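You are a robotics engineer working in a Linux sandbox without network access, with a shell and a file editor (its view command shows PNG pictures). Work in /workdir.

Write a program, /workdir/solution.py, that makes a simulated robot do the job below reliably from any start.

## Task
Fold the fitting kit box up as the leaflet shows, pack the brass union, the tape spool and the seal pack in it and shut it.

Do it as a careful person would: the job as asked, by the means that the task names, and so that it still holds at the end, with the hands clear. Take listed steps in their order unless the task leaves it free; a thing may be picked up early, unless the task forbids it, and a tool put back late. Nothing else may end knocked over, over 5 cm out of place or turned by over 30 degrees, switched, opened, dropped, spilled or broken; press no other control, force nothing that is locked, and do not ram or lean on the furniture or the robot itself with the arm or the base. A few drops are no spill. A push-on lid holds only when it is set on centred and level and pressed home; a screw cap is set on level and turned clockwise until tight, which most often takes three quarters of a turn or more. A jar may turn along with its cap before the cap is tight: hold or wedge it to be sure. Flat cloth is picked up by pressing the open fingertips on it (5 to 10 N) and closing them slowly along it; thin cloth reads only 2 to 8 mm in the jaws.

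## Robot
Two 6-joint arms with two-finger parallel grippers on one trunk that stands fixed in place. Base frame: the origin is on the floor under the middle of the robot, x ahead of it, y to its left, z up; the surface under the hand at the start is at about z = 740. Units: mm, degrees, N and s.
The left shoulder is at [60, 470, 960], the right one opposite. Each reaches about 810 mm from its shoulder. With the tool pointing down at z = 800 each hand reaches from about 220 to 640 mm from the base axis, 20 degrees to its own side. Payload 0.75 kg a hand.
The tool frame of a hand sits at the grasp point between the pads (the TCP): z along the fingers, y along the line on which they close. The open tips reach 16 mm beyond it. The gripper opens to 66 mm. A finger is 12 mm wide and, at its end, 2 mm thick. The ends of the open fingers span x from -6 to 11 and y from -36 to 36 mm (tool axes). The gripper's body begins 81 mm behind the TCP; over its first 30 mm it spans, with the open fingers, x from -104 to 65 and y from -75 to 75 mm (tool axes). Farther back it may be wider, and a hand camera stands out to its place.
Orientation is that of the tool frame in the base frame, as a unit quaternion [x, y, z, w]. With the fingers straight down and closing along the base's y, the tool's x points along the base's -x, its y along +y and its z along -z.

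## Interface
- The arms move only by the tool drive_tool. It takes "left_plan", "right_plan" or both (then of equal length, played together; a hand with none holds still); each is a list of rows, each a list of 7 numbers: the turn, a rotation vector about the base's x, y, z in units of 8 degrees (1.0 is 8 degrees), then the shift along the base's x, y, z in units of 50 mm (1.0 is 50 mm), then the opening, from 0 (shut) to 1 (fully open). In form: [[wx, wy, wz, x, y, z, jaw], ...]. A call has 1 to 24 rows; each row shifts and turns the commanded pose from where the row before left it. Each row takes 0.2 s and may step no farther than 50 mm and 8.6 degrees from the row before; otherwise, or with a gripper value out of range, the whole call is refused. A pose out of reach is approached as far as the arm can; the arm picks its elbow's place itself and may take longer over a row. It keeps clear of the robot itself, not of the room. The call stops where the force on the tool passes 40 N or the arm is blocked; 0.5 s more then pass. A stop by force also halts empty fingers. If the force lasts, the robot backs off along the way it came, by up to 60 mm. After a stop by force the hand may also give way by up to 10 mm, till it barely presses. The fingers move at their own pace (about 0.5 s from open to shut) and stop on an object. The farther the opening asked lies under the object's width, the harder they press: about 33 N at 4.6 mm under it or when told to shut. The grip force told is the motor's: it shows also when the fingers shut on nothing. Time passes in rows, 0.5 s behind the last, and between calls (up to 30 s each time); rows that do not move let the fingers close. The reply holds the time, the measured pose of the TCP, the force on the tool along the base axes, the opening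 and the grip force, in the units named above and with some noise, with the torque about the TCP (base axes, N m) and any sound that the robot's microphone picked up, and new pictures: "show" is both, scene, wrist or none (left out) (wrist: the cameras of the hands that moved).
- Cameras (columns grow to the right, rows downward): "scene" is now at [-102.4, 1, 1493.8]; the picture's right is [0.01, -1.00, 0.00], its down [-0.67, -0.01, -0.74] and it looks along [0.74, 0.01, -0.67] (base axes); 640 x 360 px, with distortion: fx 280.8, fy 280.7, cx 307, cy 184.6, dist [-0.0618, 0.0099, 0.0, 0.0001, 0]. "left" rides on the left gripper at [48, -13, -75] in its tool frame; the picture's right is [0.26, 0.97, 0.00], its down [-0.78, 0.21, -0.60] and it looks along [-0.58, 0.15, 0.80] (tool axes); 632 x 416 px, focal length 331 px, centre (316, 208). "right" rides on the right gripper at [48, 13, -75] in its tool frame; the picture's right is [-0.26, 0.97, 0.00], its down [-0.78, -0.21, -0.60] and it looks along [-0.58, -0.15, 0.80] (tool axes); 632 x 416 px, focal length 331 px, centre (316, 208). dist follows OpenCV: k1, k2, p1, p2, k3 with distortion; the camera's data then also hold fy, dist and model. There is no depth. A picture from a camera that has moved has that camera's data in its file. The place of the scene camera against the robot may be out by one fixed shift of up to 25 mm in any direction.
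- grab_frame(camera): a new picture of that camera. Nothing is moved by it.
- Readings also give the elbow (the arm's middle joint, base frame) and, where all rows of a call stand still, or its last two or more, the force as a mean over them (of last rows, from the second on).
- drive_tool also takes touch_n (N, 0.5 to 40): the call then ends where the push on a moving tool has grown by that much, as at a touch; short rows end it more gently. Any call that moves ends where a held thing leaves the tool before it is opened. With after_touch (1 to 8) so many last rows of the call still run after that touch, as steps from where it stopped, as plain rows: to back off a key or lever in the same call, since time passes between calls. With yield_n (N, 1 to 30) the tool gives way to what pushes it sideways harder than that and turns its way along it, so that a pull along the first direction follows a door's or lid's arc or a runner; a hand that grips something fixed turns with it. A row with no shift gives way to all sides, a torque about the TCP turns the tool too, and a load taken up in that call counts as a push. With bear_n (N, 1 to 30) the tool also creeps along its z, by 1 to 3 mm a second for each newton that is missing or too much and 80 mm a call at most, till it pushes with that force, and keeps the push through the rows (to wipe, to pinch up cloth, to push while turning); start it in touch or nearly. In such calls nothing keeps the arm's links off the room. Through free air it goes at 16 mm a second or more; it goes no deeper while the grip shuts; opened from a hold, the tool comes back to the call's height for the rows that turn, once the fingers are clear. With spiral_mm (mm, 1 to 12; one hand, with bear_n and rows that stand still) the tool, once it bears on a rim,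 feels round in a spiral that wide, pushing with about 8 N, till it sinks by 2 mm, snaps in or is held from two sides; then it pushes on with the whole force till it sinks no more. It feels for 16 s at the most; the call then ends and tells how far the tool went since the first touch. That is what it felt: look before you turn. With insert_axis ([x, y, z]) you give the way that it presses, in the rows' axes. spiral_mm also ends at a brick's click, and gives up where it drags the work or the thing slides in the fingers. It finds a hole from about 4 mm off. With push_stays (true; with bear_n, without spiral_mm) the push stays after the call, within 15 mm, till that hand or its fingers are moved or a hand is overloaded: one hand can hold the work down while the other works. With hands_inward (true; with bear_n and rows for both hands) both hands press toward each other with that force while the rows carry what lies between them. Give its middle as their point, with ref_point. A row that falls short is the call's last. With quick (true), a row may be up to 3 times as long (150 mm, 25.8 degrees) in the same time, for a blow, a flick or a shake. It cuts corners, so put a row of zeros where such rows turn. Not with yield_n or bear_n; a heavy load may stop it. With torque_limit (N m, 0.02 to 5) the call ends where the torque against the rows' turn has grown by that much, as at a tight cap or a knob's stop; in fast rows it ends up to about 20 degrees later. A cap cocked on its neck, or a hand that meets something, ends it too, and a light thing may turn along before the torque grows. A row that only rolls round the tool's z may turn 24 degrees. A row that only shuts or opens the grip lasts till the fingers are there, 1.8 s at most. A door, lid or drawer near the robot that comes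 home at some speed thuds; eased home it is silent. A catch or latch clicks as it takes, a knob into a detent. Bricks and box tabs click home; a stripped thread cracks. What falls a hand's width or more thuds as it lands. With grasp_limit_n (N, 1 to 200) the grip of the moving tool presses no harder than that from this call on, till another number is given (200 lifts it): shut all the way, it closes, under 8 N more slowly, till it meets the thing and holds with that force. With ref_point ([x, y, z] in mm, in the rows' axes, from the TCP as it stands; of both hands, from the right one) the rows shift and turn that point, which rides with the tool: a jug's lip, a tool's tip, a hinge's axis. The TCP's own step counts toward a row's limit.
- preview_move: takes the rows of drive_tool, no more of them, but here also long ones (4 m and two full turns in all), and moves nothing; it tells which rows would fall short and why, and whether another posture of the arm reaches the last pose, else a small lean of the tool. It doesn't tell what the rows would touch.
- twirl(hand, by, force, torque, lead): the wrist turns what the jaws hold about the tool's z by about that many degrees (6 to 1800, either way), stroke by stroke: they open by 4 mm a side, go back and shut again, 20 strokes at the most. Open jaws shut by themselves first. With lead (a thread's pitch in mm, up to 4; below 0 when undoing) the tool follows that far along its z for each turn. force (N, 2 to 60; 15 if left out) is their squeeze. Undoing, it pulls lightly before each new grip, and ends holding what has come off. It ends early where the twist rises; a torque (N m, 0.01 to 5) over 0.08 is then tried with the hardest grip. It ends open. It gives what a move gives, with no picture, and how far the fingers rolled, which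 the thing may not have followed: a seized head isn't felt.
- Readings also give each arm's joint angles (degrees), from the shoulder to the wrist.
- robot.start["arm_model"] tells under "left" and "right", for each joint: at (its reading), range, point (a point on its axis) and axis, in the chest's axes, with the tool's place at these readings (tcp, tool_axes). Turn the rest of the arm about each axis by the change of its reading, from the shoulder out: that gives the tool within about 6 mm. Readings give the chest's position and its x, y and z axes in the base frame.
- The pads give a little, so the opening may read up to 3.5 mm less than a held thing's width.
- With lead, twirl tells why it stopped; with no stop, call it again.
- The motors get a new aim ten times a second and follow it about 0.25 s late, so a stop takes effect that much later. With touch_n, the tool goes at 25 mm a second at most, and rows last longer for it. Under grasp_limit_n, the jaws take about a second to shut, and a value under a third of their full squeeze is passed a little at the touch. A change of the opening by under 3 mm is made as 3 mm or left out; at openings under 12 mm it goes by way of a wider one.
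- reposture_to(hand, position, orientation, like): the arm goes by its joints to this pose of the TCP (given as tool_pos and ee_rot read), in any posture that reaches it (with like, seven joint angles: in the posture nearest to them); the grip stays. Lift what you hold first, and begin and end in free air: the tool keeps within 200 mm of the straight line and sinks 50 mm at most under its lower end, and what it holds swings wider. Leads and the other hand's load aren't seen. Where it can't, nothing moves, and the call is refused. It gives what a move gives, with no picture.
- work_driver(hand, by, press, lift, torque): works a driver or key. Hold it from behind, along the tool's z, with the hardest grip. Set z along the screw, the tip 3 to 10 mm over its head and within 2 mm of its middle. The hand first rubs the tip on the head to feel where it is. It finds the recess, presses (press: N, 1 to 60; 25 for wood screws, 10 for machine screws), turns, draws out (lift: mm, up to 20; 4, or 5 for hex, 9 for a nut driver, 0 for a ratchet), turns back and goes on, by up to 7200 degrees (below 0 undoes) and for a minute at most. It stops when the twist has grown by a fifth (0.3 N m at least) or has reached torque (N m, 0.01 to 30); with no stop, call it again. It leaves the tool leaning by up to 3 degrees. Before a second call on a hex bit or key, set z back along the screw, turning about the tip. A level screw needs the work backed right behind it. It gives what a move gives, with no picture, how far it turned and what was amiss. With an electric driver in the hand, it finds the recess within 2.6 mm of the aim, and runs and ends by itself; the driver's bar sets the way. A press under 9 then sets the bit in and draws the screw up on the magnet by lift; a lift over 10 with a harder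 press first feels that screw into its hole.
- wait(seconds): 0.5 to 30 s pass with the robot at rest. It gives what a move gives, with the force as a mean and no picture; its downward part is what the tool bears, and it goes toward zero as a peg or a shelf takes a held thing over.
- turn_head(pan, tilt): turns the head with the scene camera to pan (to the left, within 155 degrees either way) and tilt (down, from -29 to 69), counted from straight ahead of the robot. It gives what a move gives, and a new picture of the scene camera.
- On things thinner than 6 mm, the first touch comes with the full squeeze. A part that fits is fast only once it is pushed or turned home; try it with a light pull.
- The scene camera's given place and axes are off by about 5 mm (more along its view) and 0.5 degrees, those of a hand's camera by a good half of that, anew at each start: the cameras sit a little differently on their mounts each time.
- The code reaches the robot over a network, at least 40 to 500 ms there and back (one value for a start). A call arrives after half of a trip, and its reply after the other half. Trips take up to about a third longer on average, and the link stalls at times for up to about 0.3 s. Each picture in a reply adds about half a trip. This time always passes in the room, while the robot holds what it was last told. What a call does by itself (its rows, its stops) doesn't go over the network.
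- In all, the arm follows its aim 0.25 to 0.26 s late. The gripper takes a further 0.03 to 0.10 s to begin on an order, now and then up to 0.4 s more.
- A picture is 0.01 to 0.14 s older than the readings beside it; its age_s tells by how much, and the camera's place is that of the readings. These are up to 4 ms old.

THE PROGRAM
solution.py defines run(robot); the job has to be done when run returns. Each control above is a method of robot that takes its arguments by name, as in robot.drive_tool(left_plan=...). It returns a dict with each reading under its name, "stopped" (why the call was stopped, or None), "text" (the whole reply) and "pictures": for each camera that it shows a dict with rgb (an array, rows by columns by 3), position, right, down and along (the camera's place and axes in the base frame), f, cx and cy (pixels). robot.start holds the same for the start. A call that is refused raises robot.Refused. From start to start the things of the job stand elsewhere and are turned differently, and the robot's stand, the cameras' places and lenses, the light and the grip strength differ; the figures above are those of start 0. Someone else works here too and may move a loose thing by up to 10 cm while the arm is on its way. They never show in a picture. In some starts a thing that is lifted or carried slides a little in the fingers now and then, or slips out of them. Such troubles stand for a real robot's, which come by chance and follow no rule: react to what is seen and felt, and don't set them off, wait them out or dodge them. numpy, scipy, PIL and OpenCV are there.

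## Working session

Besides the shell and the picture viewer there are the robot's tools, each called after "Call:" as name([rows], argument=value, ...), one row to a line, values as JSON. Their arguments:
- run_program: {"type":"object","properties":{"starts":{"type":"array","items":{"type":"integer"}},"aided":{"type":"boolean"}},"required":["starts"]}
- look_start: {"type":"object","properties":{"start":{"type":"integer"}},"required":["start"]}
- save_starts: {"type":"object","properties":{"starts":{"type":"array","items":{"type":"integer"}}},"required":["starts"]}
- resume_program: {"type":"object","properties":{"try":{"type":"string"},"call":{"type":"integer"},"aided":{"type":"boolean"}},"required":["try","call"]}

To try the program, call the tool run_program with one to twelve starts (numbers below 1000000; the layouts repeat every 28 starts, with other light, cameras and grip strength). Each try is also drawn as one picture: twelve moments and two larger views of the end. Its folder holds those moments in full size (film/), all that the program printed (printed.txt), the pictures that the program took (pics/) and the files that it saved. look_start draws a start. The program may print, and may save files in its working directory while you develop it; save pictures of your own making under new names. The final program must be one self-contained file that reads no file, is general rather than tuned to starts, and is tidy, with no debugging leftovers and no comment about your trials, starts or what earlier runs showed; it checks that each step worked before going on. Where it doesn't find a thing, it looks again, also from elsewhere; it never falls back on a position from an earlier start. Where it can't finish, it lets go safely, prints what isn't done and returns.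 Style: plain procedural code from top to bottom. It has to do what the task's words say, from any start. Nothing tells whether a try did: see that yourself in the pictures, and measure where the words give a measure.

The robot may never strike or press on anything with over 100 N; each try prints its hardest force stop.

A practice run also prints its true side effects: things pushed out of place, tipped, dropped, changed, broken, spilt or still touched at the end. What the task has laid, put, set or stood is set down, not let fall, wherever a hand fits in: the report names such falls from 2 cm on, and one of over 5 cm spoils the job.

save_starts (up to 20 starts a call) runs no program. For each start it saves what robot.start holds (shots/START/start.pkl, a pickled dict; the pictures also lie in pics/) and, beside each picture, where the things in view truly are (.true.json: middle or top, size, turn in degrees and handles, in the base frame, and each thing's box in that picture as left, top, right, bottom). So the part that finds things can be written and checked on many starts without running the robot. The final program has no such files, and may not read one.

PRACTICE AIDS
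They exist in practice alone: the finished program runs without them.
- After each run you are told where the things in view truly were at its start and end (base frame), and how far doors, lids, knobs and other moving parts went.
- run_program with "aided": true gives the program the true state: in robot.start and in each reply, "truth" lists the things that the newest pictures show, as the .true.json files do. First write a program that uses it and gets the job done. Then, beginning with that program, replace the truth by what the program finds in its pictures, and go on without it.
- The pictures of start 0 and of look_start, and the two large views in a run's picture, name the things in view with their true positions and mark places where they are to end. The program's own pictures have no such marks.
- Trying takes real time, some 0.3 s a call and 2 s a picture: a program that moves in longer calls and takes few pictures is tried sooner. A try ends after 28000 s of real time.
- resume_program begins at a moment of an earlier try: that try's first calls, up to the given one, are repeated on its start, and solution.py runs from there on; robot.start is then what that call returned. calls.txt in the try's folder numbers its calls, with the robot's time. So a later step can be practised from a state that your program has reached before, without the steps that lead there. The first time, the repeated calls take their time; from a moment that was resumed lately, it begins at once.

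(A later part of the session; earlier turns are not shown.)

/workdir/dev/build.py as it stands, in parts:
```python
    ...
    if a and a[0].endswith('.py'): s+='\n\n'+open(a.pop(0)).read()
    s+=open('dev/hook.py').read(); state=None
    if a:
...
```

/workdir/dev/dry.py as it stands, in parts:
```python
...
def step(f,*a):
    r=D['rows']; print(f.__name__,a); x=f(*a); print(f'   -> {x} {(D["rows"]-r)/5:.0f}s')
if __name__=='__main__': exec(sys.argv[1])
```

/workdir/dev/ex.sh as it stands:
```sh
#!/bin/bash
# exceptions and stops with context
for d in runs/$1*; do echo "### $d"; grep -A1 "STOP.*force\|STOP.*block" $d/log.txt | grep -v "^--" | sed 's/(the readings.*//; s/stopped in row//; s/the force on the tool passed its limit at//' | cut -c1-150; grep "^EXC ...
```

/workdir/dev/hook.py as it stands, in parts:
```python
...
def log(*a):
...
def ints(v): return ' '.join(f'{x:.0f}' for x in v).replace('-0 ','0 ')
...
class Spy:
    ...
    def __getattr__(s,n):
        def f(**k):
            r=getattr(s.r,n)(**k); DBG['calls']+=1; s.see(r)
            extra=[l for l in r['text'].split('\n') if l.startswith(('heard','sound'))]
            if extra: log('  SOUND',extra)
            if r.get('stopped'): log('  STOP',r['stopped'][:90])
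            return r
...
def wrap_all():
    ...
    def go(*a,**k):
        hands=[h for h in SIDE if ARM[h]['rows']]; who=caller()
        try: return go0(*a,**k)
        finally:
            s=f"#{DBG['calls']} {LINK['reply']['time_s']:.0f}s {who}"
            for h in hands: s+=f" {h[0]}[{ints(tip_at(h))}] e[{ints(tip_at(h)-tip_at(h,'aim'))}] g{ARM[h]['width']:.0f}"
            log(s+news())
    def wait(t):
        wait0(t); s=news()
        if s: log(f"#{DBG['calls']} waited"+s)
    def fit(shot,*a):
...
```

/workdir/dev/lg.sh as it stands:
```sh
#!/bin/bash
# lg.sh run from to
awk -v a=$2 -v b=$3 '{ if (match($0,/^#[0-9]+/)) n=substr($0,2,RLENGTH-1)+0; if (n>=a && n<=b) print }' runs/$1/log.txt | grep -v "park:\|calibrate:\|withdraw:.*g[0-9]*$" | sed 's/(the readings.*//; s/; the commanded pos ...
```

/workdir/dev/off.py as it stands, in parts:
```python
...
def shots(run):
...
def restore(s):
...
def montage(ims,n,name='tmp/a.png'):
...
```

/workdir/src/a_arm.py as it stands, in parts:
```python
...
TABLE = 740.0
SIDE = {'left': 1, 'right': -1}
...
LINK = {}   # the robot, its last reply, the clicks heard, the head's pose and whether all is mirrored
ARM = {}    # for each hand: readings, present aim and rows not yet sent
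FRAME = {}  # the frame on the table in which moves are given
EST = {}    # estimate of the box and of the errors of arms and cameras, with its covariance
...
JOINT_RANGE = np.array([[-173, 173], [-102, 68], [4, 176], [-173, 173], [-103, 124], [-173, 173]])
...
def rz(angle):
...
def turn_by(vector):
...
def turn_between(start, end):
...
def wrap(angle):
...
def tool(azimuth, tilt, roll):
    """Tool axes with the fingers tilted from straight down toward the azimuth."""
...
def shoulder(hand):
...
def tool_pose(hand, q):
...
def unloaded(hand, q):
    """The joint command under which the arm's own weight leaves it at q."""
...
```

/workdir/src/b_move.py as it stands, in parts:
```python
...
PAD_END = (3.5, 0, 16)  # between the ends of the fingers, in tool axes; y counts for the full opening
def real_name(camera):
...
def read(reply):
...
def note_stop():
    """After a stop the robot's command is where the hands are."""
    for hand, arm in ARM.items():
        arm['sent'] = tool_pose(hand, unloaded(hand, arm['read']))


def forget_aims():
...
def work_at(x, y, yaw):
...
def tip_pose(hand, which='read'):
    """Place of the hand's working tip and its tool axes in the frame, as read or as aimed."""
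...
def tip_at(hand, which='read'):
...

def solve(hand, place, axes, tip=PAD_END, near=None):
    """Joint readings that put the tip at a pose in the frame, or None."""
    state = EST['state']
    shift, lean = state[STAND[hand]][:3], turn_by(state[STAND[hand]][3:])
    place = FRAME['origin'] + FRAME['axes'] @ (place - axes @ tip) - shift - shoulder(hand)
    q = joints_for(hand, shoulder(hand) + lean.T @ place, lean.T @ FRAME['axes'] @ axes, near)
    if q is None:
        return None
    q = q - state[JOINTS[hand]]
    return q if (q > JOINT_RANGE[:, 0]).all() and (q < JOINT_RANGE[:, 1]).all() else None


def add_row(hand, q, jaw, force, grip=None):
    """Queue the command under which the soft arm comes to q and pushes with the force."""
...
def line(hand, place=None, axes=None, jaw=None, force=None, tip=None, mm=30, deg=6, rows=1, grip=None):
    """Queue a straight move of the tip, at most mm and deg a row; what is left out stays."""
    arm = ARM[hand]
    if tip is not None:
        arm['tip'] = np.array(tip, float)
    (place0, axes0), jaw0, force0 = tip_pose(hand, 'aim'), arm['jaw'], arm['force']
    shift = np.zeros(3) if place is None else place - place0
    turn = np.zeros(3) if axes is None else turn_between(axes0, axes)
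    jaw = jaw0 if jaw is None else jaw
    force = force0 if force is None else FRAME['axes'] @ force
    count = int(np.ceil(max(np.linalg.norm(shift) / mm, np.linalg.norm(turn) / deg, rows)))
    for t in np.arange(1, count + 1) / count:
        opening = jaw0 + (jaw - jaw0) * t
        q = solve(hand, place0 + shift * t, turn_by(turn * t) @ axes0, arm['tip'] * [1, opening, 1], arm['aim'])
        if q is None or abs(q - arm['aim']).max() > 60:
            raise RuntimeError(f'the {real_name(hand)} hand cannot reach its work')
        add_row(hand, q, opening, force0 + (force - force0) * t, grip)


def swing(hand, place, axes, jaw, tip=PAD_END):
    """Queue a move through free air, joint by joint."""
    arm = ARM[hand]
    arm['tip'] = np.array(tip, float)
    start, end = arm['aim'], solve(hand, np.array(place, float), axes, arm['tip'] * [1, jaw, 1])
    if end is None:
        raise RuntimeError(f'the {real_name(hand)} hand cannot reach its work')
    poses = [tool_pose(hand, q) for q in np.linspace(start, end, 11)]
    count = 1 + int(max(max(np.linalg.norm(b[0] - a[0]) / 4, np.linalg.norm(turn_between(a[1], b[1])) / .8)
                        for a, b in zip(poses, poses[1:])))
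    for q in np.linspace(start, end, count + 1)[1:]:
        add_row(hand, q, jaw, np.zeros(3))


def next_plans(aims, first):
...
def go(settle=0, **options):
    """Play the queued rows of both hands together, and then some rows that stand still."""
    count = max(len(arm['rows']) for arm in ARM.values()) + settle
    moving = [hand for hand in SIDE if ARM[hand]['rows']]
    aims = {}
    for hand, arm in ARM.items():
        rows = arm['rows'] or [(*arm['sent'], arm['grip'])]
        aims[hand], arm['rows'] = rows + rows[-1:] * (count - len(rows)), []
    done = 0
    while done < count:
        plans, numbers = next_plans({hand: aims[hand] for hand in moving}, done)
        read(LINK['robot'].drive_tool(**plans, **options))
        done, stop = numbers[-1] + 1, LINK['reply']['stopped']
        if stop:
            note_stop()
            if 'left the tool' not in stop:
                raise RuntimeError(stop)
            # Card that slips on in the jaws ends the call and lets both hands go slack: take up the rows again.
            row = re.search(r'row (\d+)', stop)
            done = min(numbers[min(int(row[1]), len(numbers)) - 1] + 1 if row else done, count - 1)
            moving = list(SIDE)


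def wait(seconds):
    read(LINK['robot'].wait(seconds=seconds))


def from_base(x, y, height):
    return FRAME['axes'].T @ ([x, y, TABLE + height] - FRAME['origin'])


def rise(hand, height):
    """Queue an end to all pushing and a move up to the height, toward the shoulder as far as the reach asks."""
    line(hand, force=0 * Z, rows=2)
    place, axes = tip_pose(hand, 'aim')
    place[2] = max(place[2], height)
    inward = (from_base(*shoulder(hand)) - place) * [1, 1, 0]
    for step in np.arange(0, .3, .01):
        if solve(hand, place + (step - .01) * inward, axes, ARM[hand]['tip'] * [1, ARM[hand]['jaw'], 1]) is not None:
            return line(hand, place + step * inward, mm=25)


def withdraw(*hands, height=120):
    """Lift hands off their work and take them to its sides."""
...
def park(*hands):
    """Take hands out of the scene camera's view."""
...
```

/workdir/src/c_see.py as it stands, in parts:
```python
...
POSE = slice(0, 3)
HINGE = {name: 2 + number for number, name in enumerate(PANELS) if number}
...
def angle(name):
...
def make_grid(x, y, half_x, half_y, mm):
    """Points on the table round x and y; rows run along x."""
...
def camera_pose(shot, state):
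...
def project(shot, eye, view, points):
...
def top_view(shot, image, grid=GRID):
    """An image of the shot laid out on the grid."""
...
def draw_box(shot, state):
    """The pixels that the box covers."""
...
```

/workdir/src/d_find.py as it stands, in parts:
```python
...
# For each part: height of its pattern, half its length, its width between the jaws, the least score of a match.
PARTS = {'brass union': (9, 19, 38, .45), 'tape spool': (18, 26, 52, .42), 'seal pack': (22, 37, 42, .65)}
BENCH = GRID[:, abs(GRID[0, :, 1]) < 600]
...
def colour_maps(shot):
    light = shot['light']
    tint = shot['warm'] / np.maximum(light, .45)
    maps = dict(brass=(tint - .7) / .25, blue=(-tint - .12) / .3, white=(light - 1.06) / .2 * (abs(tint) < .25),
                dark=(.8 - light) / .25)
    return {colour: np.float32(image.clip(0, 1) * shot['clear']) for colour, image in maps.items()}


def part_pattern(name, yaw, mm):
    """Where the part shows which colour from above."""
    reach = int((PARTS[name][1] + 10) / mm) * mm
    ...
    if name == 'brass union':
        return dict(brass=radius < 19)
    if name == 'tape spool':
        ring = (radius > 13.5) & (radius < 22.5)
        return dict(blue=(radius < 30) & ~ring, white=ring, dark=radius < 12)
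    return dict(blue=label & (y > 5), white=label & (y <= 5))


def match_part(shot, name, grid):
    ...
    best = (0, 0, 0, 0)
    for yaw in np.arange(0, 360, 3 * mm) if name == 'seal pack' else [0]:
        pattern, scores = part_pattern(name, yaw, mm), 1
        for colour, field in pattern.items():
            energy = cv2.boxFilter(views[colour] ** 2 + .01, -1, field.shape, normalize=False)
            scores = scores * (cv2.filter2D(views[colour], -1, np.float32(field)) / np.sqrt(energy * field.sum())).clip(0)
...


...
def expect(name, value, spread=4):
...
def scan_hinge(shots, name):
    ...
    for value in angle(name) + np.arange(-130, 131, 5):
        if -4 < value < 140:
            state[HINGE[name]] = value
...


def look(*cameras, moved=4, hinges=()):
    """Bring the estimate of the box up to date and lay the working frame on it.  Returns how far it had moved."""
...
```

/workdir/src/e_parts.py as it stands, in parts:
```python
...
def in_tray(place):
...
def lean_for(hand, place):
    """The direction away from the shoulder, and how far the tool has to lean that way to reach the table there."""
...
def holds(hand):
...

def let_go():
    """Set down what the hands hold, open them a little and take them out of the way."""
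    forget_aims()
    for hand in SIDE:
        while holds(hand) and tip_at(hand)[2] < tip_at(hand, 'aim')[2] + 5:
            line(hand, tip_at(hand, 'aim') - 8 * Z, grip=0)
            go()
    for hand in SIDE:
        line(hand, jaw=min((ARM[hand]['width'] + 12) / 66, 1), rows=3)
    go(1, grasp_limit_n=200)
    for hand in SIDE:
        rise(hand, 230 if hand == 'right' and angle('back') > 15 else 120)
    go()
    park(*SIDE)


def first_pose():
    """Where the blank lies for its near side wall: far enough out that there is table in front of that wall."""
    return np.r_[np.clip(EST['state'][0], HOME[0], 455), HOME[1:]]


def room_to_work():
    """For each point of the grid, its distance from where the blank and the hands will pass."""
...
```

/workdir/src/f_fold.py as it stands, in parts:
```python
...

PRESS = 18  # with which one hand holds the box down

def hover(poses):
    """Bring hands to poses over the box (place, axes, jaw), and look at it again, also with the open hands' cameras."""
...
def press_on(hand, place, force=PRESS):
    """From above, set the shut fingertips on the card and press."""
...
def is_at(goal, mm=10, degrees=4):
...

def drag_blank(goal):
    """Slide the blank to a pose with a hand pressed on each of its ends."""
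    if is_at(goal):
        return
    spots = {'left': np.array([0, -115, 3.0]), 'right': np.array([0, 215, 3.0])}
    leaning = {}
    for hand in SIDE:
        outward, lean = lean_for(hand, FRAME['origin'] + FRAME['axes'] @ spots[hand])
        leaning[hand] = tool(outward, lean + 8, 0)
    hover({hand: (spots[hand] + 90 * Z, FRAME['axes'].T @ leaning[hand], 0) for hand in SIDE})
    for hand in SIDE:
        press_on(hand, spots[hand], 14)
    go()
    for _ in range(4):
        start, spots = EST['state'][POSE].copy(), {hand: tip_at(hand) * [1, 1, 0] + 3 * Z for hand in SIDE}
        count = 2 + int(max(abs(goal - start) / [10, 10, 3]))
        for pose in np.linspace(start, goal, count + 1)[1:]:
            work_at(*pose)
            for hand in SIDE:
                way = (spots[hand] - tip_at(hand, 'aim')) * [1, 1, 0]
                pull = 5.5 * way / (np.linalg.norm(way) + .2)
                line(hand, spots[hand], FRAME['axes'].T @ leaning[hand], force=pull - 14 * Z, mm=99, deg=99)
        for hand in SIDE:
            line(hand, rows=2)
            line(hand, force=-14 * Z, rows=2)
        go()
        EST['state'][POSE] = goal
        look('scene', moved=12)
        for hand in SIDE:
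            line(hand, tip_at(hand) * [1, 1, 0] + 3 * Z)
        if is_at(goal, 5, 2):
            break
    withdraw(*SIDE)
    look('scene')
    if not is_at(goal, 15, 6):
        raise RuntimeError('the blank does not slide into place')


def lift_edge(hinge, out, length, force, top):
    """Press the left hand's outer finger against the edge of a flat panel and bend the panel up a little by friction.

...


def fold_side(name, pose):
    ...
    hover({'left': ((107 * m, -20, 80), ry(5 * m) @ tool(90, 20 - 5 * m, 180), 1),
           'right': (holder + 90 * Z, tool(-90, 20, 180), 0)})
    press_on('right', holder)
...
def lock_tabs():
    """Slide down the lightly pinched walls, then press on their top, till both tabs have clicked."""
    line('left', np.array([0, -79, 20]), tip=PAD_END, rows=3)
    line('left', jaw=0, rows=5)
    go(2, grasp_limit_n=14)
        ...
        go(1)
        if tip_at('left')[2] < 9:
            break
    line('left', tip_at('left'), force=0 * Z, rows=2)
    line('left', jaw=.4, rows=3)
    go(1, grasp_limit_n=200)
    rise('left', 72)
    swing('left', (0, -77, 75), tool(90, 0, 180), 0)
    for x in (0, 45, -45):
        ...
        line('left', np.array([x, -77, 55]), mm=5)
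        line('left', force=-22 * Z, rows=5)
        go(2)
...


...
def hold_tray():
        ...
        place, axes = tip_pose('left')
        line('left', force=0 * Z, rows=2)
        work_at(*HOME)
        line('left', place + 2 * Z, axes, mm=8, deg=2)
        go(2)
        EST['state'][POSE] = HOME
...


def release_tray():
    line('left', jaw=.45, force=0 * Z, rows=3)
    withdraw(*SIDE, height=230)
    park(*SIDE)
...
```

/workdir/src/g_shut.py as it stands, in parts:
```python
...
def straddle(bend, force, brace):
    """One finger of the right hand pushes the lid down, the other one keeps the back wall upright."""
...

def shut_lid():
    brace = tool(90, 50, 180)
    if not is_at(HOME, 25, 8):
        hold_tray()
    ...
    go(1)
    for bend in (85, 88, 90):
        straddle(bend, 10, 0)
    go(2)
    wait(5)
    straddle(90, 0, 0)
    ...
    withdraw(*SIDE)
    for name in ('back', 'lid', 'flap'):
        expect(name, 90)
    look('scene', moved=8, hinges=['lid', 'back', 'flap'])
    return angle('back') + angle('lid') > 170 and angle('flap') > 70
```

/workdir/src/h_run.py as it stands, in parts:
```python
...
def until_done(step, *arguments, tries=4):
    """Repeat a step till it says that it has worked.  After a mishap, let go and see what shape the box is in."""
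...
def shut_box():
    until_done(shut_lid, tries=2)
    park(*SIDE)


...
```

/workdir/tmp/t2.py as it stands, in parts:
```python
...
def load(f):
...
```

```bash
cd /workdir && for s in 7 14 6 1; do echo "start $s"; grep "withdraw:323\|STOP\|park:" runs/058_start$s/log.txt | sed 's/^STOP.*(\(.\).* hand): the \(.....\).*/STOP-\1-\2/; s/^#[0-9]* [0-9]*s [a-z]*:[0-9]*//; s/ \([lr]\)\[[^]]*\] e/\1/g; s/ g[0-9]*//g; s/ box.*//; s/ [a-z+-]*=.*//; s/ \(seal\|tape\|brass\).*//' | tr '\n' '|' | cut -c1-1100; echo; done; grep -h "STOP" runs/05[2-5]*/log.txt | sort | uniq -c | sort -rn | head -2; grep -rh "commanded pose is now" runs/04*/printed.txt runs/05[0-2]*/printed.txt 2>/dev/null | head -2 | cut -c1-250
```

```text
start 7
l[0 -2 1]r[1 1 0]|l[0 -2 1]|r[0 1 0]|l[1 -1 -2]r[-1 -1 1]|r[-1 1 -3]|STOP-l-force|l[3 -5 1]r[2 -1 -1]|l[2 -5 1]r[1 -3 -3]|l[4 -5 -1]r[1 -5 -3]|l[2 -7 0]r[2 -3 -5]|l[3 -7 -2]r[2 -6 -4]|l[0 -8 -0]r[2 -3 -4]|l[3 -8 -0]r[0 -4 -3]|l[0 -7 -1]r[-1 -3 -4]|l[2 -6 1]r[0 -5 -3]|l[1 -8 1]r[3 -2 -4]|l[2 -7 -1]r[1 -4 -3]|l[1 -7 1]r[2 -3 -2]|l[3 -8 2]r[1 0 -2]|l[2 -7 -0]r[3 0 -3]|l[4 -6 1]r[-1 -3 -4]|l[3 -5 0]r[1 -2 -4]|l[3 -8 2]r[0 -3 -4]|l[-1 -5 2]r[4 -1 -3]|l[1 -7 1]r[3 -2 -3]|l[2 -5 1]r[3 -1 -3]|l[2 -7 1]r[3 -5 -3]|l[5 -7 3]r[3 -1 -4]|l[5 -6 4]r[2 -3 -2]|l[4 -6 5]r[4 -2 -4]|

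start 14
l[1 -2 -0]r[0 1 -0]|l[1 -1 -0]|r[1 0 -1]|l[2 -1 -1]|STOP-r-force|l[-1 1 -3]r[4 3 -0]|STOP-r-force|l[-1 0 -4]r[5 0 -0]|STOP-r-force|l[-2 -1 -2]r[5 2 -1]|l[-3 1 -3]r[3 2 -2]|l[-1 0 -2]r[2 2 0]|l[-4 1 -3]r[3 1 -1]|l[-2 1 -4]r[1 2 0]|l[-4 1 -5]r[1 1 -1]|l[-3 1 -3]r[3 2 -1]|l[-3 0 -4]r[0 1 -0]|l[-2 1 -4]r[1 2 0]|l[-1 0 -4]r[-1 0 -1]|l[-1 -1 -4]r[0 1 -1]|STOP-r-held |l[-1 -1 -1]r[0 1 -0]|l[1 -1 -0]r[0 1 -0]|l[-1 -2 -0]|l[0 -1 -0]|r[-1 1 -0]|l[0 0 -1]r[-2 1 -0]|STOP-r-force|l[0 1 1]r[0 0 -3]|l[0 0 -1]r[1 0 -5]|

start 6
l[2 0 2]r[2 1 1]|l[0 0 -0]r[-2 0 0]|l[-2 4 -1]|r[-5 2 -1]|l[-2 1 1]|l[3 0 -1]r[5 1 -4]|l[3 -4 -1]r[4 -1 -3]|l[3 0 1]r[4 -3 -1]|l[3 -3 -3]r[4 3 2]|l[3 -3 1]r[6 1 -0]|l[2 -4 -1]r[3 0 -1]|l[1 -2 1]r[8 0 -1]|l[6 0 -1]r[7 -1 -0]|l[4 -3 -1]r[5 -2 -2]|l[4 -3 -2]r[6 -1 -3]|l[2 -1 -1]r[4 -1 -4]|STOP-r-held |l[-2 -1 -1]r[2 1 0]|STOP-l-held |STOP-l-held |l[0 1 -2]r[1 1 -2]|l[1 -2 -3]r[1 0 0]|STOP-r-force|l[1 3 -1]r[-1 0 0]|

start 1
l[3 0 -0]r[0 1 -2]|l[0 -2 1]|r[-1 0 -2]|r[1 3 -1]|l[-1 0 1]r[0 -1 -0]|l[0 0 0]r[-2 -2 -1]|l[0 1 -1]r[1 -2 -1]|l[0 0 3]r[-1 -2 0]|l[-1 0 3]r[0 -4 -1]|l[-1 2 1]r[0 -3 1]|l[-2 1 -0]r[2 -2 -1]|l[-1 2 1]r[0 -2 1]|STOP-l-held |STOP-l-held |l[0 -2 -0]r[-1 -1 -2]|STOP-r-held |l[1 0 -1]r[0 -1 -1]|l[2 -1 -2]r[-2 1 -1]|l[-1 -2 1]|l[0 -2 -1]|r[-1 0 0]|l[2 -2 -2]r[1 0 -0]|l[2 -2 -2]r[1 1 -0]|l[1 0 -3]r[-1 -1 -0]|STOP-r-force|l[0 2 -2]r[0 -1 -3]|l[-1 1 -4]r[1 -1 -4]|

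      2 STOP stopped in row 7 (right hand): the held thing left the tool; the commanded pose is now the
      1 STOP stopped in row 4 (left hand): the held thing left the tool; the commanded pose is now the
STOP stopped in row 7 (right hand): the held thing left the tool; the commanded pose is now the measured one
STOP stopped in row 7 (right hand): the held thing left the tool; the commanded pose is now the measured one
```

```bash
cd /workdir && dev/lg.sh 058_start19 346 349 190 | cut -c1-190 | tail -6; grep -h "spot" runs/058_start*/log.txt | awk '{if(NR%2==0) printf "%d ", sqrt(($2-a)^2+($3-b)^2); a=$2;b=$3}'; echo; grep -h -B1 "^== pack.*{\|^== shut" runs/058_start{1,14,19}/log.txt | grep -c "True"; grep -h "match scene" runs/058_start{1,14,19}/log.txt | awk '$7+0>-70 && $7+0<80 {printf "%s %s %s,%s | ", $4,$5,$10,$11}'; echo; dev/lg.sh 058_start25 26 50 | grep "pick\|put_down\|match left\|EXC\|spot\|STOP" | cut -c1-110 | sed -n 9,26p
```

```text
#346 waited box[-1 -1 -2]
#347 801s withdraw:318 l[0 -171 128] e[0 -1 -2] g66 r[4 46 120] e[4 2 -0] g64 box[-1 -1 -2] back=88 lid=94 flap=86
#348 803s withdraw:323 l[5 -274 159] e[4 0 -1] g66 r[40 284 158] e[1 -1 -2] g64 box[-1 -1 -2]
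#349 fit scene 1.00 at 389 15 183 err [-1.1 7.7 0.4] back84/88 lid99/94 flap56/86 s+83/90 w+96/93 s-85/90 e--86/90 e-+96/90
-> False
== shut_lid() call 349
1 1 0 0 2 0 1 0 0 1 1 0 2 1 0 1 0 361 21 72 56 38 
9
union 0.92 4,0 | union 0.91 4,0 | spool 0.48 7,0 | union 0.91 5,2 | spool 0.50 7,0 | pack 0.61 6,-1 | pack 0.63 3,2 | pack 0.74 3,2 | union 0.93 -2,2 | union 0.93 -2,2 | spool 0.57 1,2 | union 0.92 -4,2 | spool 0.57 1,2 | pack 0.74 -2,2 | union 0.92 -1,7 | union 0.92 -1,7 | spool 0.44 0,7 | union 0.91 0,7 | spool 0.44 0,7 | pack 0.74 0,6 | 
STOP stopped in row 8 (left hand): the held thing left the tool
#38 90s put_down:840 l[496 279 1] e[-3 3 -1] g0 brass[391 273 752 0]
EXC move_aside RuntimeError('the part has slipped out of the hand')
#45 103s pick:813 l[389 271 71] e[1 1 -4] g66
match left brass union 0.71 [390 272 0] err -1 -1
#47 105s pick:822 l[388 272 36] e[-2 0 -4] g66
#48 107s pick:825 l[391 272 5] e[0 0 -2] g66
#49 110s pick:827 l[390 274 4] e[-1 2 -3] g37
spot 325 155
```

```bash
cd /workdir && cat > tmp/v.py <<'E'
exec(open('/workdir/dev/dry.py').read().replace("if __name__=='__main__': exec(sys.argv[1])",''))
s=[s for s in shots('058_start6') if s['call']==274][-1]; restore(s); hold_tray=lambda:None
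solve0=solve
def solve(h,p,a,t=PAD_END,near=None):
    q=solve0(h,p,a,t,near)
    if q is None:
        R=JOINT_RANGE.copy(); JOINT_RANGE[:]=[-999,999]; print('fail',p,solve0(h,p,a,t,near)); JOINT_RANGE[:]=R
    return q
for h in ARM: ARM[h]['rows']=[]
try: step(crease_wing,('wing',-1))
except RuntimeError as e: print(e,EST['state'][:3],EST['state'][17:41])
E
python3 tmp/v.py
cat > tmp/mt.py <<'E'
exec(open('/workdir/dev/off.py').read())
import os
if not os.path.exists('tmp/mt.pkl'):
    L=[]
    for run in sorted(glob.glob('runs/05[5-8]*')):
        S=shots(run[5:]); seen=set()
        for s in S:
            sh=restore(s); T={n:np.array(s['truth'][n]['centre'])*[1,LINK['mirror'][1,1],1] for n in PARTS if n in s['truth']}
            key=(s['camera'],tuple(np.round(np.ravel(list(T.values()))/8)))
            if s['camera']=='scene' and s['call']>20 and len(T)==3 and key not in seen and all(np.linalg.norm(tip_at(h)-from_base(300,500*SIDE[h],260))<30 for h in SIDE) and EST['state'][HINGE['lid']]<30:
                seen.add(key); L.append((run[5:],s,T))
    pickle.dump(L,open('tmp/mt.pkl','wb'))
L=pickle.load(open('tmp/mt.pkl','rb'))
def scores(shot,name,grid):
    mm=grid[1,0,0]-grid[0,0,0]; views={c:top_view(shot,im,grid+PARTS[name][0]*Z) for c,im in colour_maps(shot).items()}; best=0
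    for yaw in np.arange(0,360,3*mm) if name=='seal pack' else [0]:
        pat,win=pattern(name,yaw,mm); sc=1
        for c,f in pat.items():
            en=cv2.filter2D(views[c]**2+.01,-1,np.float32(win)); sc=sc*(cv2.filter2D(views[c],-1,np.float32(f))/np.sqrt(en*f.sum())).clip(0)
        best=np.maximum(best,sc**(1/len(pat)))
    return best
def evaluate(names):
    for n in names:
        tin=[];tout=[];fa=[]
        for run,s,T in L:
            sh=restore(s); m=scores(sh,n,BENCH); d=np.linalg.norm(BENCH[...,:2]-T[n][:2],axis=2)
            (tin if in_tray(T[n]) else tout).append(m[d<15].max()); f=np.where(d>50,m,0); p=BENCH.reshape(-1,3)[f.argmax()]; fa.append((round(float(f.max()),2),[k[:4] for k in T if np.linalg.norm(T[k][:2]-p[:2])<45] or ints(p[:2])))
        print(n,'in',np.round(sorted(tin)[:4],2).tolist(),'out',np.round(sorted(tout)[:3],2).tolist(),'false',sorted(fa,key=lambda x:-x[0])[:3])
def p0(name,yaw,mm):
    p=part_pattern(name,yaw,mm); return p,np.ones_like(list(p.values())[0])
def p1(name,yaw,mm):
    reach=int((PARTS[name][1]+10)/mm)*mm
    x,y=np.moveaxis(make_grid(0,0,reach,reach,mm)[...,:2]@rz(yaw)[:2,:2],2,0); r=np.hypot(x,y); p=part_pattern(name,yaw,mm); p.pop('dark',0)
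    return p,(abs(x)<39)&(abs(y)<29) if name=='seal pack' else r<PARTS[name][1]+10
np.set_printoptions(precision=2)
print(len(L))
for pattern in (p0,p1): evaluate(PARTS)
E
python3 tmp/mt.py
```

```text
crease_wing (('wing', -1),)
fail [-69.  209.1 103.3] [  10.    45.5   85.6   67.4   79.3 -173.8]
the left hand cannot reach its work [388.8   8.5 185.3] [ 0.2  0.1  0.6 -3.1  1.4  3.1  0.2  0.3 -0.   0.5 -0.4  6.5  0.1 -2.   0.7  0.4 -0.5 -0.  -1.4  1.7  0.1 -0.1 -0.2  0. ]
43
brass union in [0.9, 0.91, 0.91, 0.91] out [0.55, 0.61, 0.61] false [(0.75, '472 75'), (0.74, '475 69'), (0.73, '481 -48')]
tape spool in [0.44, 0.46, 0.47, 0.48] out [0.54, 0.55, 0.55] false [(0.37, '697 198'), (0.34, '409 189'), (0.34, '409 189')]
seal pack in [0.63, 0.74, 0.74, 0.79] out [0.76, 0.76, 0.76] false [(0.58, ['tape']), (0.58, ['tape']), (0.58, ['tape'])]
brass union in [0.91, 0.91, 0.91, 0.91] out [0.56, 0.61, 0.61] false [(0.77, '472 75'), (0.76, '475 69'), (0.74, '481 -48')]
tape spool in [0.49, 0.53, 0.54, 0.55] out [0.62, 0.64, 0.64] false [(0.45, ['seal']), (0.45, ['seal']), (0.44, ['seal'])]
seal pack in [0.7, 0.79, 0.8, 0.85] out [0.79, 0.8, 0.81] false [(0.64, ['tape']), (0.64, ['tape']), (0.64, ['tape'])]
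```

```bash
cd /workdir && cat > tmp/mt2.py <<'E'
exec(open('tmp/mt.py').read().split('np.set_printoptions(precision=2)')[0])
pattern=p1; ims=[]; done=set()
for run,s,T in L:
    n='brass union'; sh=restore(s); m=scores(sh,n,BENCH); d=np.linalg.norm(BENCH[...,:2]-T[n][:2],axis=2); f=np.where(d>50,m,0)
    if EST['state'][HINGE['back']]>20 and run not in done:
        done.add(run); u=project(sh,*camera_pose(sh,EST['state']),np.array([T[n],BENCH.reshape(-1,3)[f.argmax()]+9*Z])).round().astype(int)
        print(run,round(m[d<15].max(),2),round(f.max(),2),[np.round(sh['rgb'][v-2:v+3,x-2:x+3].mean((0,1)),2).tolist() for x,v in u])
        if len(ims)<4 and f.max()>.4: ims+=[cv2.resize(cv2.imdecode(s['picture']['rgb'],1)[110:270,170:410,::-1],None,fx=2,fy=2),cv2.resize(cv2.cvtColor(np.uint8(255*colour_maps(sh)['brass'][110:270,170:410]),cv2.COLOR_GRAY2BGR),None,fx=2,fy=2)]
montage(ims,2)
E
python3 tmp/mt2.py | sed 's/\(\.[0-9][0-9]\)[0-9]*/\1/g'
```

```text
055_start13 0.76 0.74 [[0.82, 0.63, 0.30], [0.80, 0.57, 0.36]]
058_start1 0.92 0.57 [[0.87, 0.62, 0.27], [0.85, 0.62, 0.38]]
058_start14 0.93 0.72 [[0.66, 0.44, 0.17], [0.80, 0.57, 0.36]]
058_start19 0.93 0.76 [[1.08, 0.77, 0.34], [0.80, 0.57, 0.34]]
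```

View /workdir/tmp/a.png

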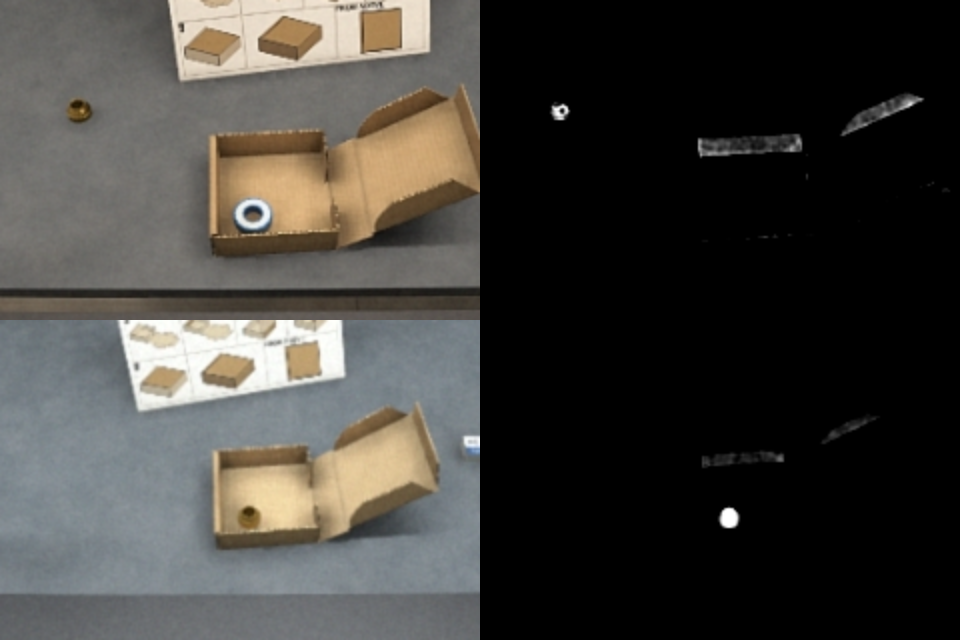

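```bash
cd /workdir && cat > dev/ed.py <<'E'
def sub(p,*pairs):
    p='/workdir/'+p; s=open(p).read()
    for a,b in pairs:
        assert s.count(a)==1,(p,a,s.count(a)); s=s.replace(a,b)
    open(p,'w').write(s)
def between(p,a,b,new):
    p='/workdir/'+p; s=open(p).read(); i=s.index(a); j=s.index(b,i) if b else len(s); open(p,'w').write(s[:i]+new+s[j:])
E
python3 - <<'E'
exec(open('/workdir/dev/ed.py').read())
sub('src/b_move.py',
("""        arm['sent'] = tool_pose(hand, unloaded(hand, arm['read']))
""","""        arm.update(sent=tool_pose(hand, unloaded(hand, arm['read'])), checks=0)


def check_command(hand):
    \"\"\"At rest in free air, the hand's miss tells where the robot's command really is.\"\"\"
    arm = ARM[hand]
    (place, axes), (aimed_place, aimed_axes) = tool_pose(hand, arm['read']), tool_pose(hand, arm['aim'])
    share = max(1 / (arm['checks'] + 1.3), .25)
    arm.update(checks=arm['checks'] + 1, sent=(arm['sent'][0] + share * (place - aimed_place).clip(-12, 12),
                                               turn_by(share * turn_between(aimed_axes, axes).clip(-4, 4)) @ arm['sent'][1]))
"""),
('''def solve(hand, place, axes, tip=PAD_END, near=None):
    """Joint readings that put the tip at a pose in the frame, or None."""''','''def solve(hand, place, axes, tip=PAD_END, near=None, spare=0):
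    """Joint readings that put the tip at a pose in the frame, or None.  The roll may fall short by spare degrees."""'''),
("""    return q if (q > JOINT_RANGE[:, 0]).all() and (q < JOINT_RANGE[:, 1]).all() else None
""","""    if near is not None:
        q[5] = near[5] + wrap(q[5] - near[5])
    within = q.clip(*JOINT_RANGE.T)
    return within if (abs(q - within) <= [0, 0, 0, 0, 0, spare]).all() else None


def from_base(x, y, height):
    return FRAME['axes'].T @ ([x, y, TABLE + height] - FRAME['origin'])


def reach_for(hand, place, axes, jaw, near=None):
    \"\"\"As solve, but a pose that is just out of reach is approached as far as the arm can.\"\"\"
    inward = (from_base(*shoulder(hand)) - place) * [1, 1, 0]
    for short in range(13):
        q = solve(hand, place + short * inward / np.linalg.norm(inward), axes, ARM[hand]['tip'] * [1, jaw, 1], near, 9)
        if q is not None and (near is None or abs(q - near).max() < 60):
            return q
    raise RuntimeError(f'the {real_name(hand)} hand cannot reach its work')
"""),
("""        q = solve(hand, place0 + shift * t, turn_by(turn * t) @ axes0, arm['tip'] * [1, opening, 1], arm['aim'])
        if q is None or abs(q - arm['aim']).max() > 60:
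            raise RuntimeError(f'the {real_name(hand)} hand cannot reach its work')
        add_row(hand, q, opening, force0 + (force - force0) * t, grip)
""","""        q = reach_for(hand, place0 + shift * t, turn_by(turn * t) @ axes0, opening, arm['aim'])
        add_row(hand, q, opening, force0 + (force - force0) * t, grip)
    arm['free'] = False
"""),
("""    start, end = arm['aim'], solve(hand, np.array(place, float), axes, arm['tip'] * [1, jaw, 1])
    if end is None:
        raise RuntimeError(f'the {real_name(hand)} hand cannot reach its work')
""","""    start, end = arm['aim'], reach_for(hand, np.array(place, float), axes, jaw)
"""),
("""        add_row(hand, q, jaw, np.zeros(3))
""","""        add_row(hand, q, jaw, np.zeros(3))
    arm['free'] = True
"""),
("""            moving = list(SIDE)
""","""            moving = list(SIDE)
    for hand in moving:
        if ARM[hand].pop('free', False):
            check_command(hand)
"""),
("""def from_base(x, y, height):
    return FRAME['axes'].T @ ([x, y, TABLE + height] - FRAME['origin'])


def rise""","def rise"),
("""    for step in np.arange(0, .3, .01):
        if solve(hand, place + (step - .01) * inward, axes, ARM[hand]['tip'] * [1, ARM[hand]['jaw'], 1]) is not None:
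            return line(hand, place + step * inward, mm=25)
""","""    tip = ARM[hand]['tip'] * [1, ARM[hand]['jaw'], 1]
    share = next((t for t in np.arange(0, .3, .01) if solve(hand, place + t * inward, axes, tip, spare=9) is not None), 0)
    line(hand, place + share * inward, mm=25)
"""))
sub('src/d_find.py',
("(18, 26, 52, .42), 'seal pack': (22, 37, 42, .65)","(18, 26, 52, .42), 'seal pack': (22, 37, 42, .6)"),
("""    maps = dict(brass=(tint - .7) / .25, blue=(-tint - .12) / .3, white=(light - 1.06) / .2 * (abs(tint) < .25),
                dark=(.8 - light) / .25)
""","""    card = cv2.dilate(draw_box(shot, EST['state']), np.ones((5, 5)))  # card in the shade looks nearly like brass
    maps = dict(brass=(tint - .7 - .22 * card) / .25, blue=(-tint - .12) / .3, white=(light - 1.06) / .2 * (abs(tint) < .25))
"""),
('''"""Where the part shows which colour from above."""''','''"""Where the part shows which colour from above, and the field in which it shows nothing else of these colours."""'''),
("""        return dict(brass=radius < 19)
""","""        return dict(brass=radius < 19), radius < 29
"""),
("white=ring, dark=radius < 12)","white=ring), radius < 36"),
("white=label & (y <= 5))","white=label & (y <= 5)), (abs(x) < 39) & (abs(y) < 29)"),
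("pattern, scores = part_pattern(name, yaw, mm), 1","(pattern, surround), scores = part_pattern(name, yaw, mm), 1"),
("cv2.boxFilter(views[colour] ** 2 + .01, -1, field.shape, normalize=False)","cv2.filter2D(views[colour] ** 2 + .01, -1, np.float32(surround))"),
("if -4 < value < 140:","if -4 < value < 100:"))
between('src/e_parts.py',"def let_go(","def first_pose(",'''def let_go():
    """Stop pushing, set down and release what the hands hold, and take them away as they came."""
    forget_aims()
    for hand, arm in ARM.items():
        line(hand, rows=2, grip=arm['grip'])
    go(1)
    for hand, arm in ARM.items():
        while holds(hand) and tip_at(hand)[2] < tip_at(hand, 'aim')[2] + 5:
            line(hand, tip_at(hand, 'aim') - 8 * Z, grip=0)
            go()
        if arm['width'] > 1:
            line(hand, jaw=min((arm['width'] + 14) / 66, 1))
            go(2, grasp_limit_n=200)
    for hand in SIDE:
        place, axes = tip_pose(hand, 'aim')
        line(hand, place - 60 * axes[:, 2], mm=15)
        rise(hand, 230 if hand == 'right' and angle('back') > 15 else 120)
    go()
    park(*SIDE)


''')
sub('src/e_parts.py',("        line(hand, place - 60 * axes[:, 2], mm=15)\n        rise(hand, 230","        if place[2] < 200:\n            line(hand, place - 60 * axes[:, 2], mm=15)\n        rise(hand, 230"))
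between('src/f_fold.py',"def drag_blank(","def lift_edge(",'''def drag_blank(goal):
    """Slide the blank to a pose with a hand pressed on each of its ends, pulling as hard as its friction asks."""
    if is_at(goal):
        return
    spots = {'left': np.array([0, -115 if angle('front') < 5 else -25, 3.0]), 'right': np.array([0, 215, 3.0])}
    leaning, pull = {}, {hand: 6 for hand in SIDE}
    for hand in SIDE:
        outward, lean = lean_for(hand, FRAME['origin'] + FRAME['axes'] @ spots[hand])
        leaning[hand] = tool(outward, lean + 8, 0)
    hover({hand: (spots[hand] + 90 * Z, FRAME['axes'].T @ leaning[hand], 0) for hand in SIDE})
    for hand in SIDE:
        press_on(hand, spots[hand], 9)
    go()
    for _ in range(9):
        start, spots = EST['state'][POSE].copy(), {hand: tip_at(hand) * [1, 1, 0] + 3 * Z for hand in SIDE}
        steps = max(abs(goal - start) / [10, 10, 2.5])
        stage, way = start + (goal - start) * min(6 / steps, 1), {}
        for pose in np.linspace(start, stage, int(min(steps, 6)) + 3)[1:]:
            work_at(*pose)
            for hand in SIDE:
                shift = (spots[hand] - tip_at(hand, 'aim')) * [1, 1, 0]
                way[hand] = shift / (np.linalg.norm(shift) + .2)
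                line(hand, spots[hand], FRAME['axes'].T @ leaning[hand], force=pull[hand] * way[hand] - 9 * Z, mm=99, deg=99)
        for hand in SIDE:
            line(hand, rows=2)
            line(hand, force=-9 * Z, rows=2)
        go()
        for hand in SIDE:
            pull[hand] = np.clip(pull[hand] + .2 * (spots[hand] - tip_at(hand)) @ way[hand], 3, 11)
        EST['state'][POSE] = stage
        look('scene', moved=15)
        for hand in SIDE:
            line(hand, tip_at(hand) * [1, 1, 0] + 3 * Z)
        if is_at(goal, 6, 2):
            break
    withdraw(*SIDE)
    look('scene')
    if not is_at(goal, 15, 6):
        raise RuntimeError('the blank does not slide into place')


''')
sub('src/f_fold.py',
("PRESS = 18","PRESS = 14"),
("(holder + 90 * Z, tool(-90, 20, 180), 0)","(holder + 90 * Z, tool(-90, 27, 180), 0)"),
("""    line('left', np.array([0, -79, 20]), tip=PAD_END, rows=3)
""","""    rise('right', 120)
    line('left', np.array([0, -79, 20]), tip=PAD_END, rows=3)
"""),
("        if tip_at('left')[2] < 9:","        if LINK['clicks'] > 1 or tip_at('left')[2] < 9:"),
("""    line('left', tip_at('left'), force=0 * Z, rows=2)
    line('left', jaw=.4, rows=3)
""","""    line('left', tip_at('left'), force=0 * Z, rows=2)
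    line('left', rows=2)
    line('left', jaw=.4, rows=3)
    swing('right', (0, 200, 150), tip_pose('right', 'aim')[1], 0)
"""),
("force=-22 * Z","force=-20 * Z"),
("""    line('left', jaw=.45, force=0 * Z, rows=3)
""","""    line('left', force=0 * Z, rows=2)
    line('left', rows=2)
    line('left', jaw=.45, rows=3)
"""))
sub('src/g_shut.py',
("""def shut_lid():
    brace = tool(90, 50, 180)
""","""def is_shut():
    look('scene', moved=8)
    look('scene', moved=2, hinges=['lid', 'back', 'flap'])
    return angle('back') + angle('lid') > 170 and angle('flap') > 40


def shut_lid():
    brace = tool(90, 50, 180)
    if angle('lid') > 30:
        return is_shut()
"""),
("""    for bend in (85, 88, 90):
        straddle(bend, 10, 0)
    go(2)
    wait(5)""","""    for name in ('back', 'lid', 'flap'):
        expect(name, 90)
    for bend in (85, 88, 90):
        straddle(bend, 7, 0)
    go(2)
    wait(4)"""),
("""    for name in ('back', 'lid', 'flap'):
        expect(name, 90)
    look('scene', moved=8, hinges=['lid', 'back', 'flap'])
    return angle('back') + angle('lid') > 170 and angle('flap') > 70""","""    return is_shut()"""))
sub('src/h_run.py',("    until_done(shut_lid, tries=2)\n    park(*SIDE)\n","    until_done(shut_lid, tries=2)\n"))
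sub('dev/hook.py',("""g{ARM[h]['width']:.0f}"
""","""g{ARM[h]['width']:.0f}"
            for h in SIDE:
                F=np.linalg.norm(LINK['reply'][real_name(h)+'_wrist_force'])
                if F>22: s+=f" F{h[0]}{F:.0f}"
"""),("log('  STOP',r['stopped'][:90])","log('  STOP',r['stopped'][11:].replace('the force on the tool passed its limit at','force')[:44])"))
E
sed -i 's/STOP\.\*force\\|STOP\.\*block/STOP.*force\\|STOP.*block/' dev/ex.sh
python3 dev/dry.py "exec(open('tmp/d1.py').read()); whole_job(HOME); begin(np.array([480,5,184.])); step(fold_side,('side',1),HOME)" | grep -v "\->" | uniq -f1 | tr '\n' ';' | sed 's/  */ /g'; echo
cat > tmp/mt3.py <<'E'
exec(open('tmp/mt.py').read().split('np.set_printoptions(precision=2)')[0])
pattern=part_pattern; evaluate(PARTS)
E
python3 tmp/mt3.py | sed 's/\(\.[0-9][0-9]\)[0-9]*/\1/g'; python3 dev/build.py
```

```text
fold_side (('side', 1), array([385., 5., 184.])); lift_edge:1007 platform 12; fold_side:1050 platform 11;fold_side (('side', -1), array([385., 5., 184.]));fold_ear (('ear', 1, -1),);fold_ear (('ear', -1, -1),);fold_ear (('ear', 1, 1),);fold_ear (('ear', -1, 1),);fold_front (); roll_inner_wall:1141 hands 20; pinch_inner_wall:1149 hands 17; pinch_inner_wall:1151 hands 18; lock_tabs:1168 hands 19;raise_back ();fold_wing (('wing', 1),);fold_wing (('wing', -1),); fold_wing:1314 far 566;crease_wing (('wing', -1),);fold_flap ();fold_side (('side', 1), array([385., 5., 184.])); hover:934 reach 593 far 570; fold_side:1034 q1 68 far 589; withdraw:341 reach 596 q1 68 far 589;
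brass union in [0.62, 0.63, 0.64, 0.66] out [0.56, 0.61, 0.61] false [(0.19, '679 165'), (0.19, '682 156'), (0.15, '592 216')]
tape spool in [0.49, 0.53, 0.54, 0.55] out [0.62, 0.64, 0.64] false [(0.45, ['seal']), (0.45, ['seal']), (0.44, ['seal'])]
seal pack in [0.7, 0.79, 0.8, 0.85] out [0.79, 0.8, 0.81] false [(0.64, ['tape']), (0.64, ['tape']), (0.64, ['tape'])]
```

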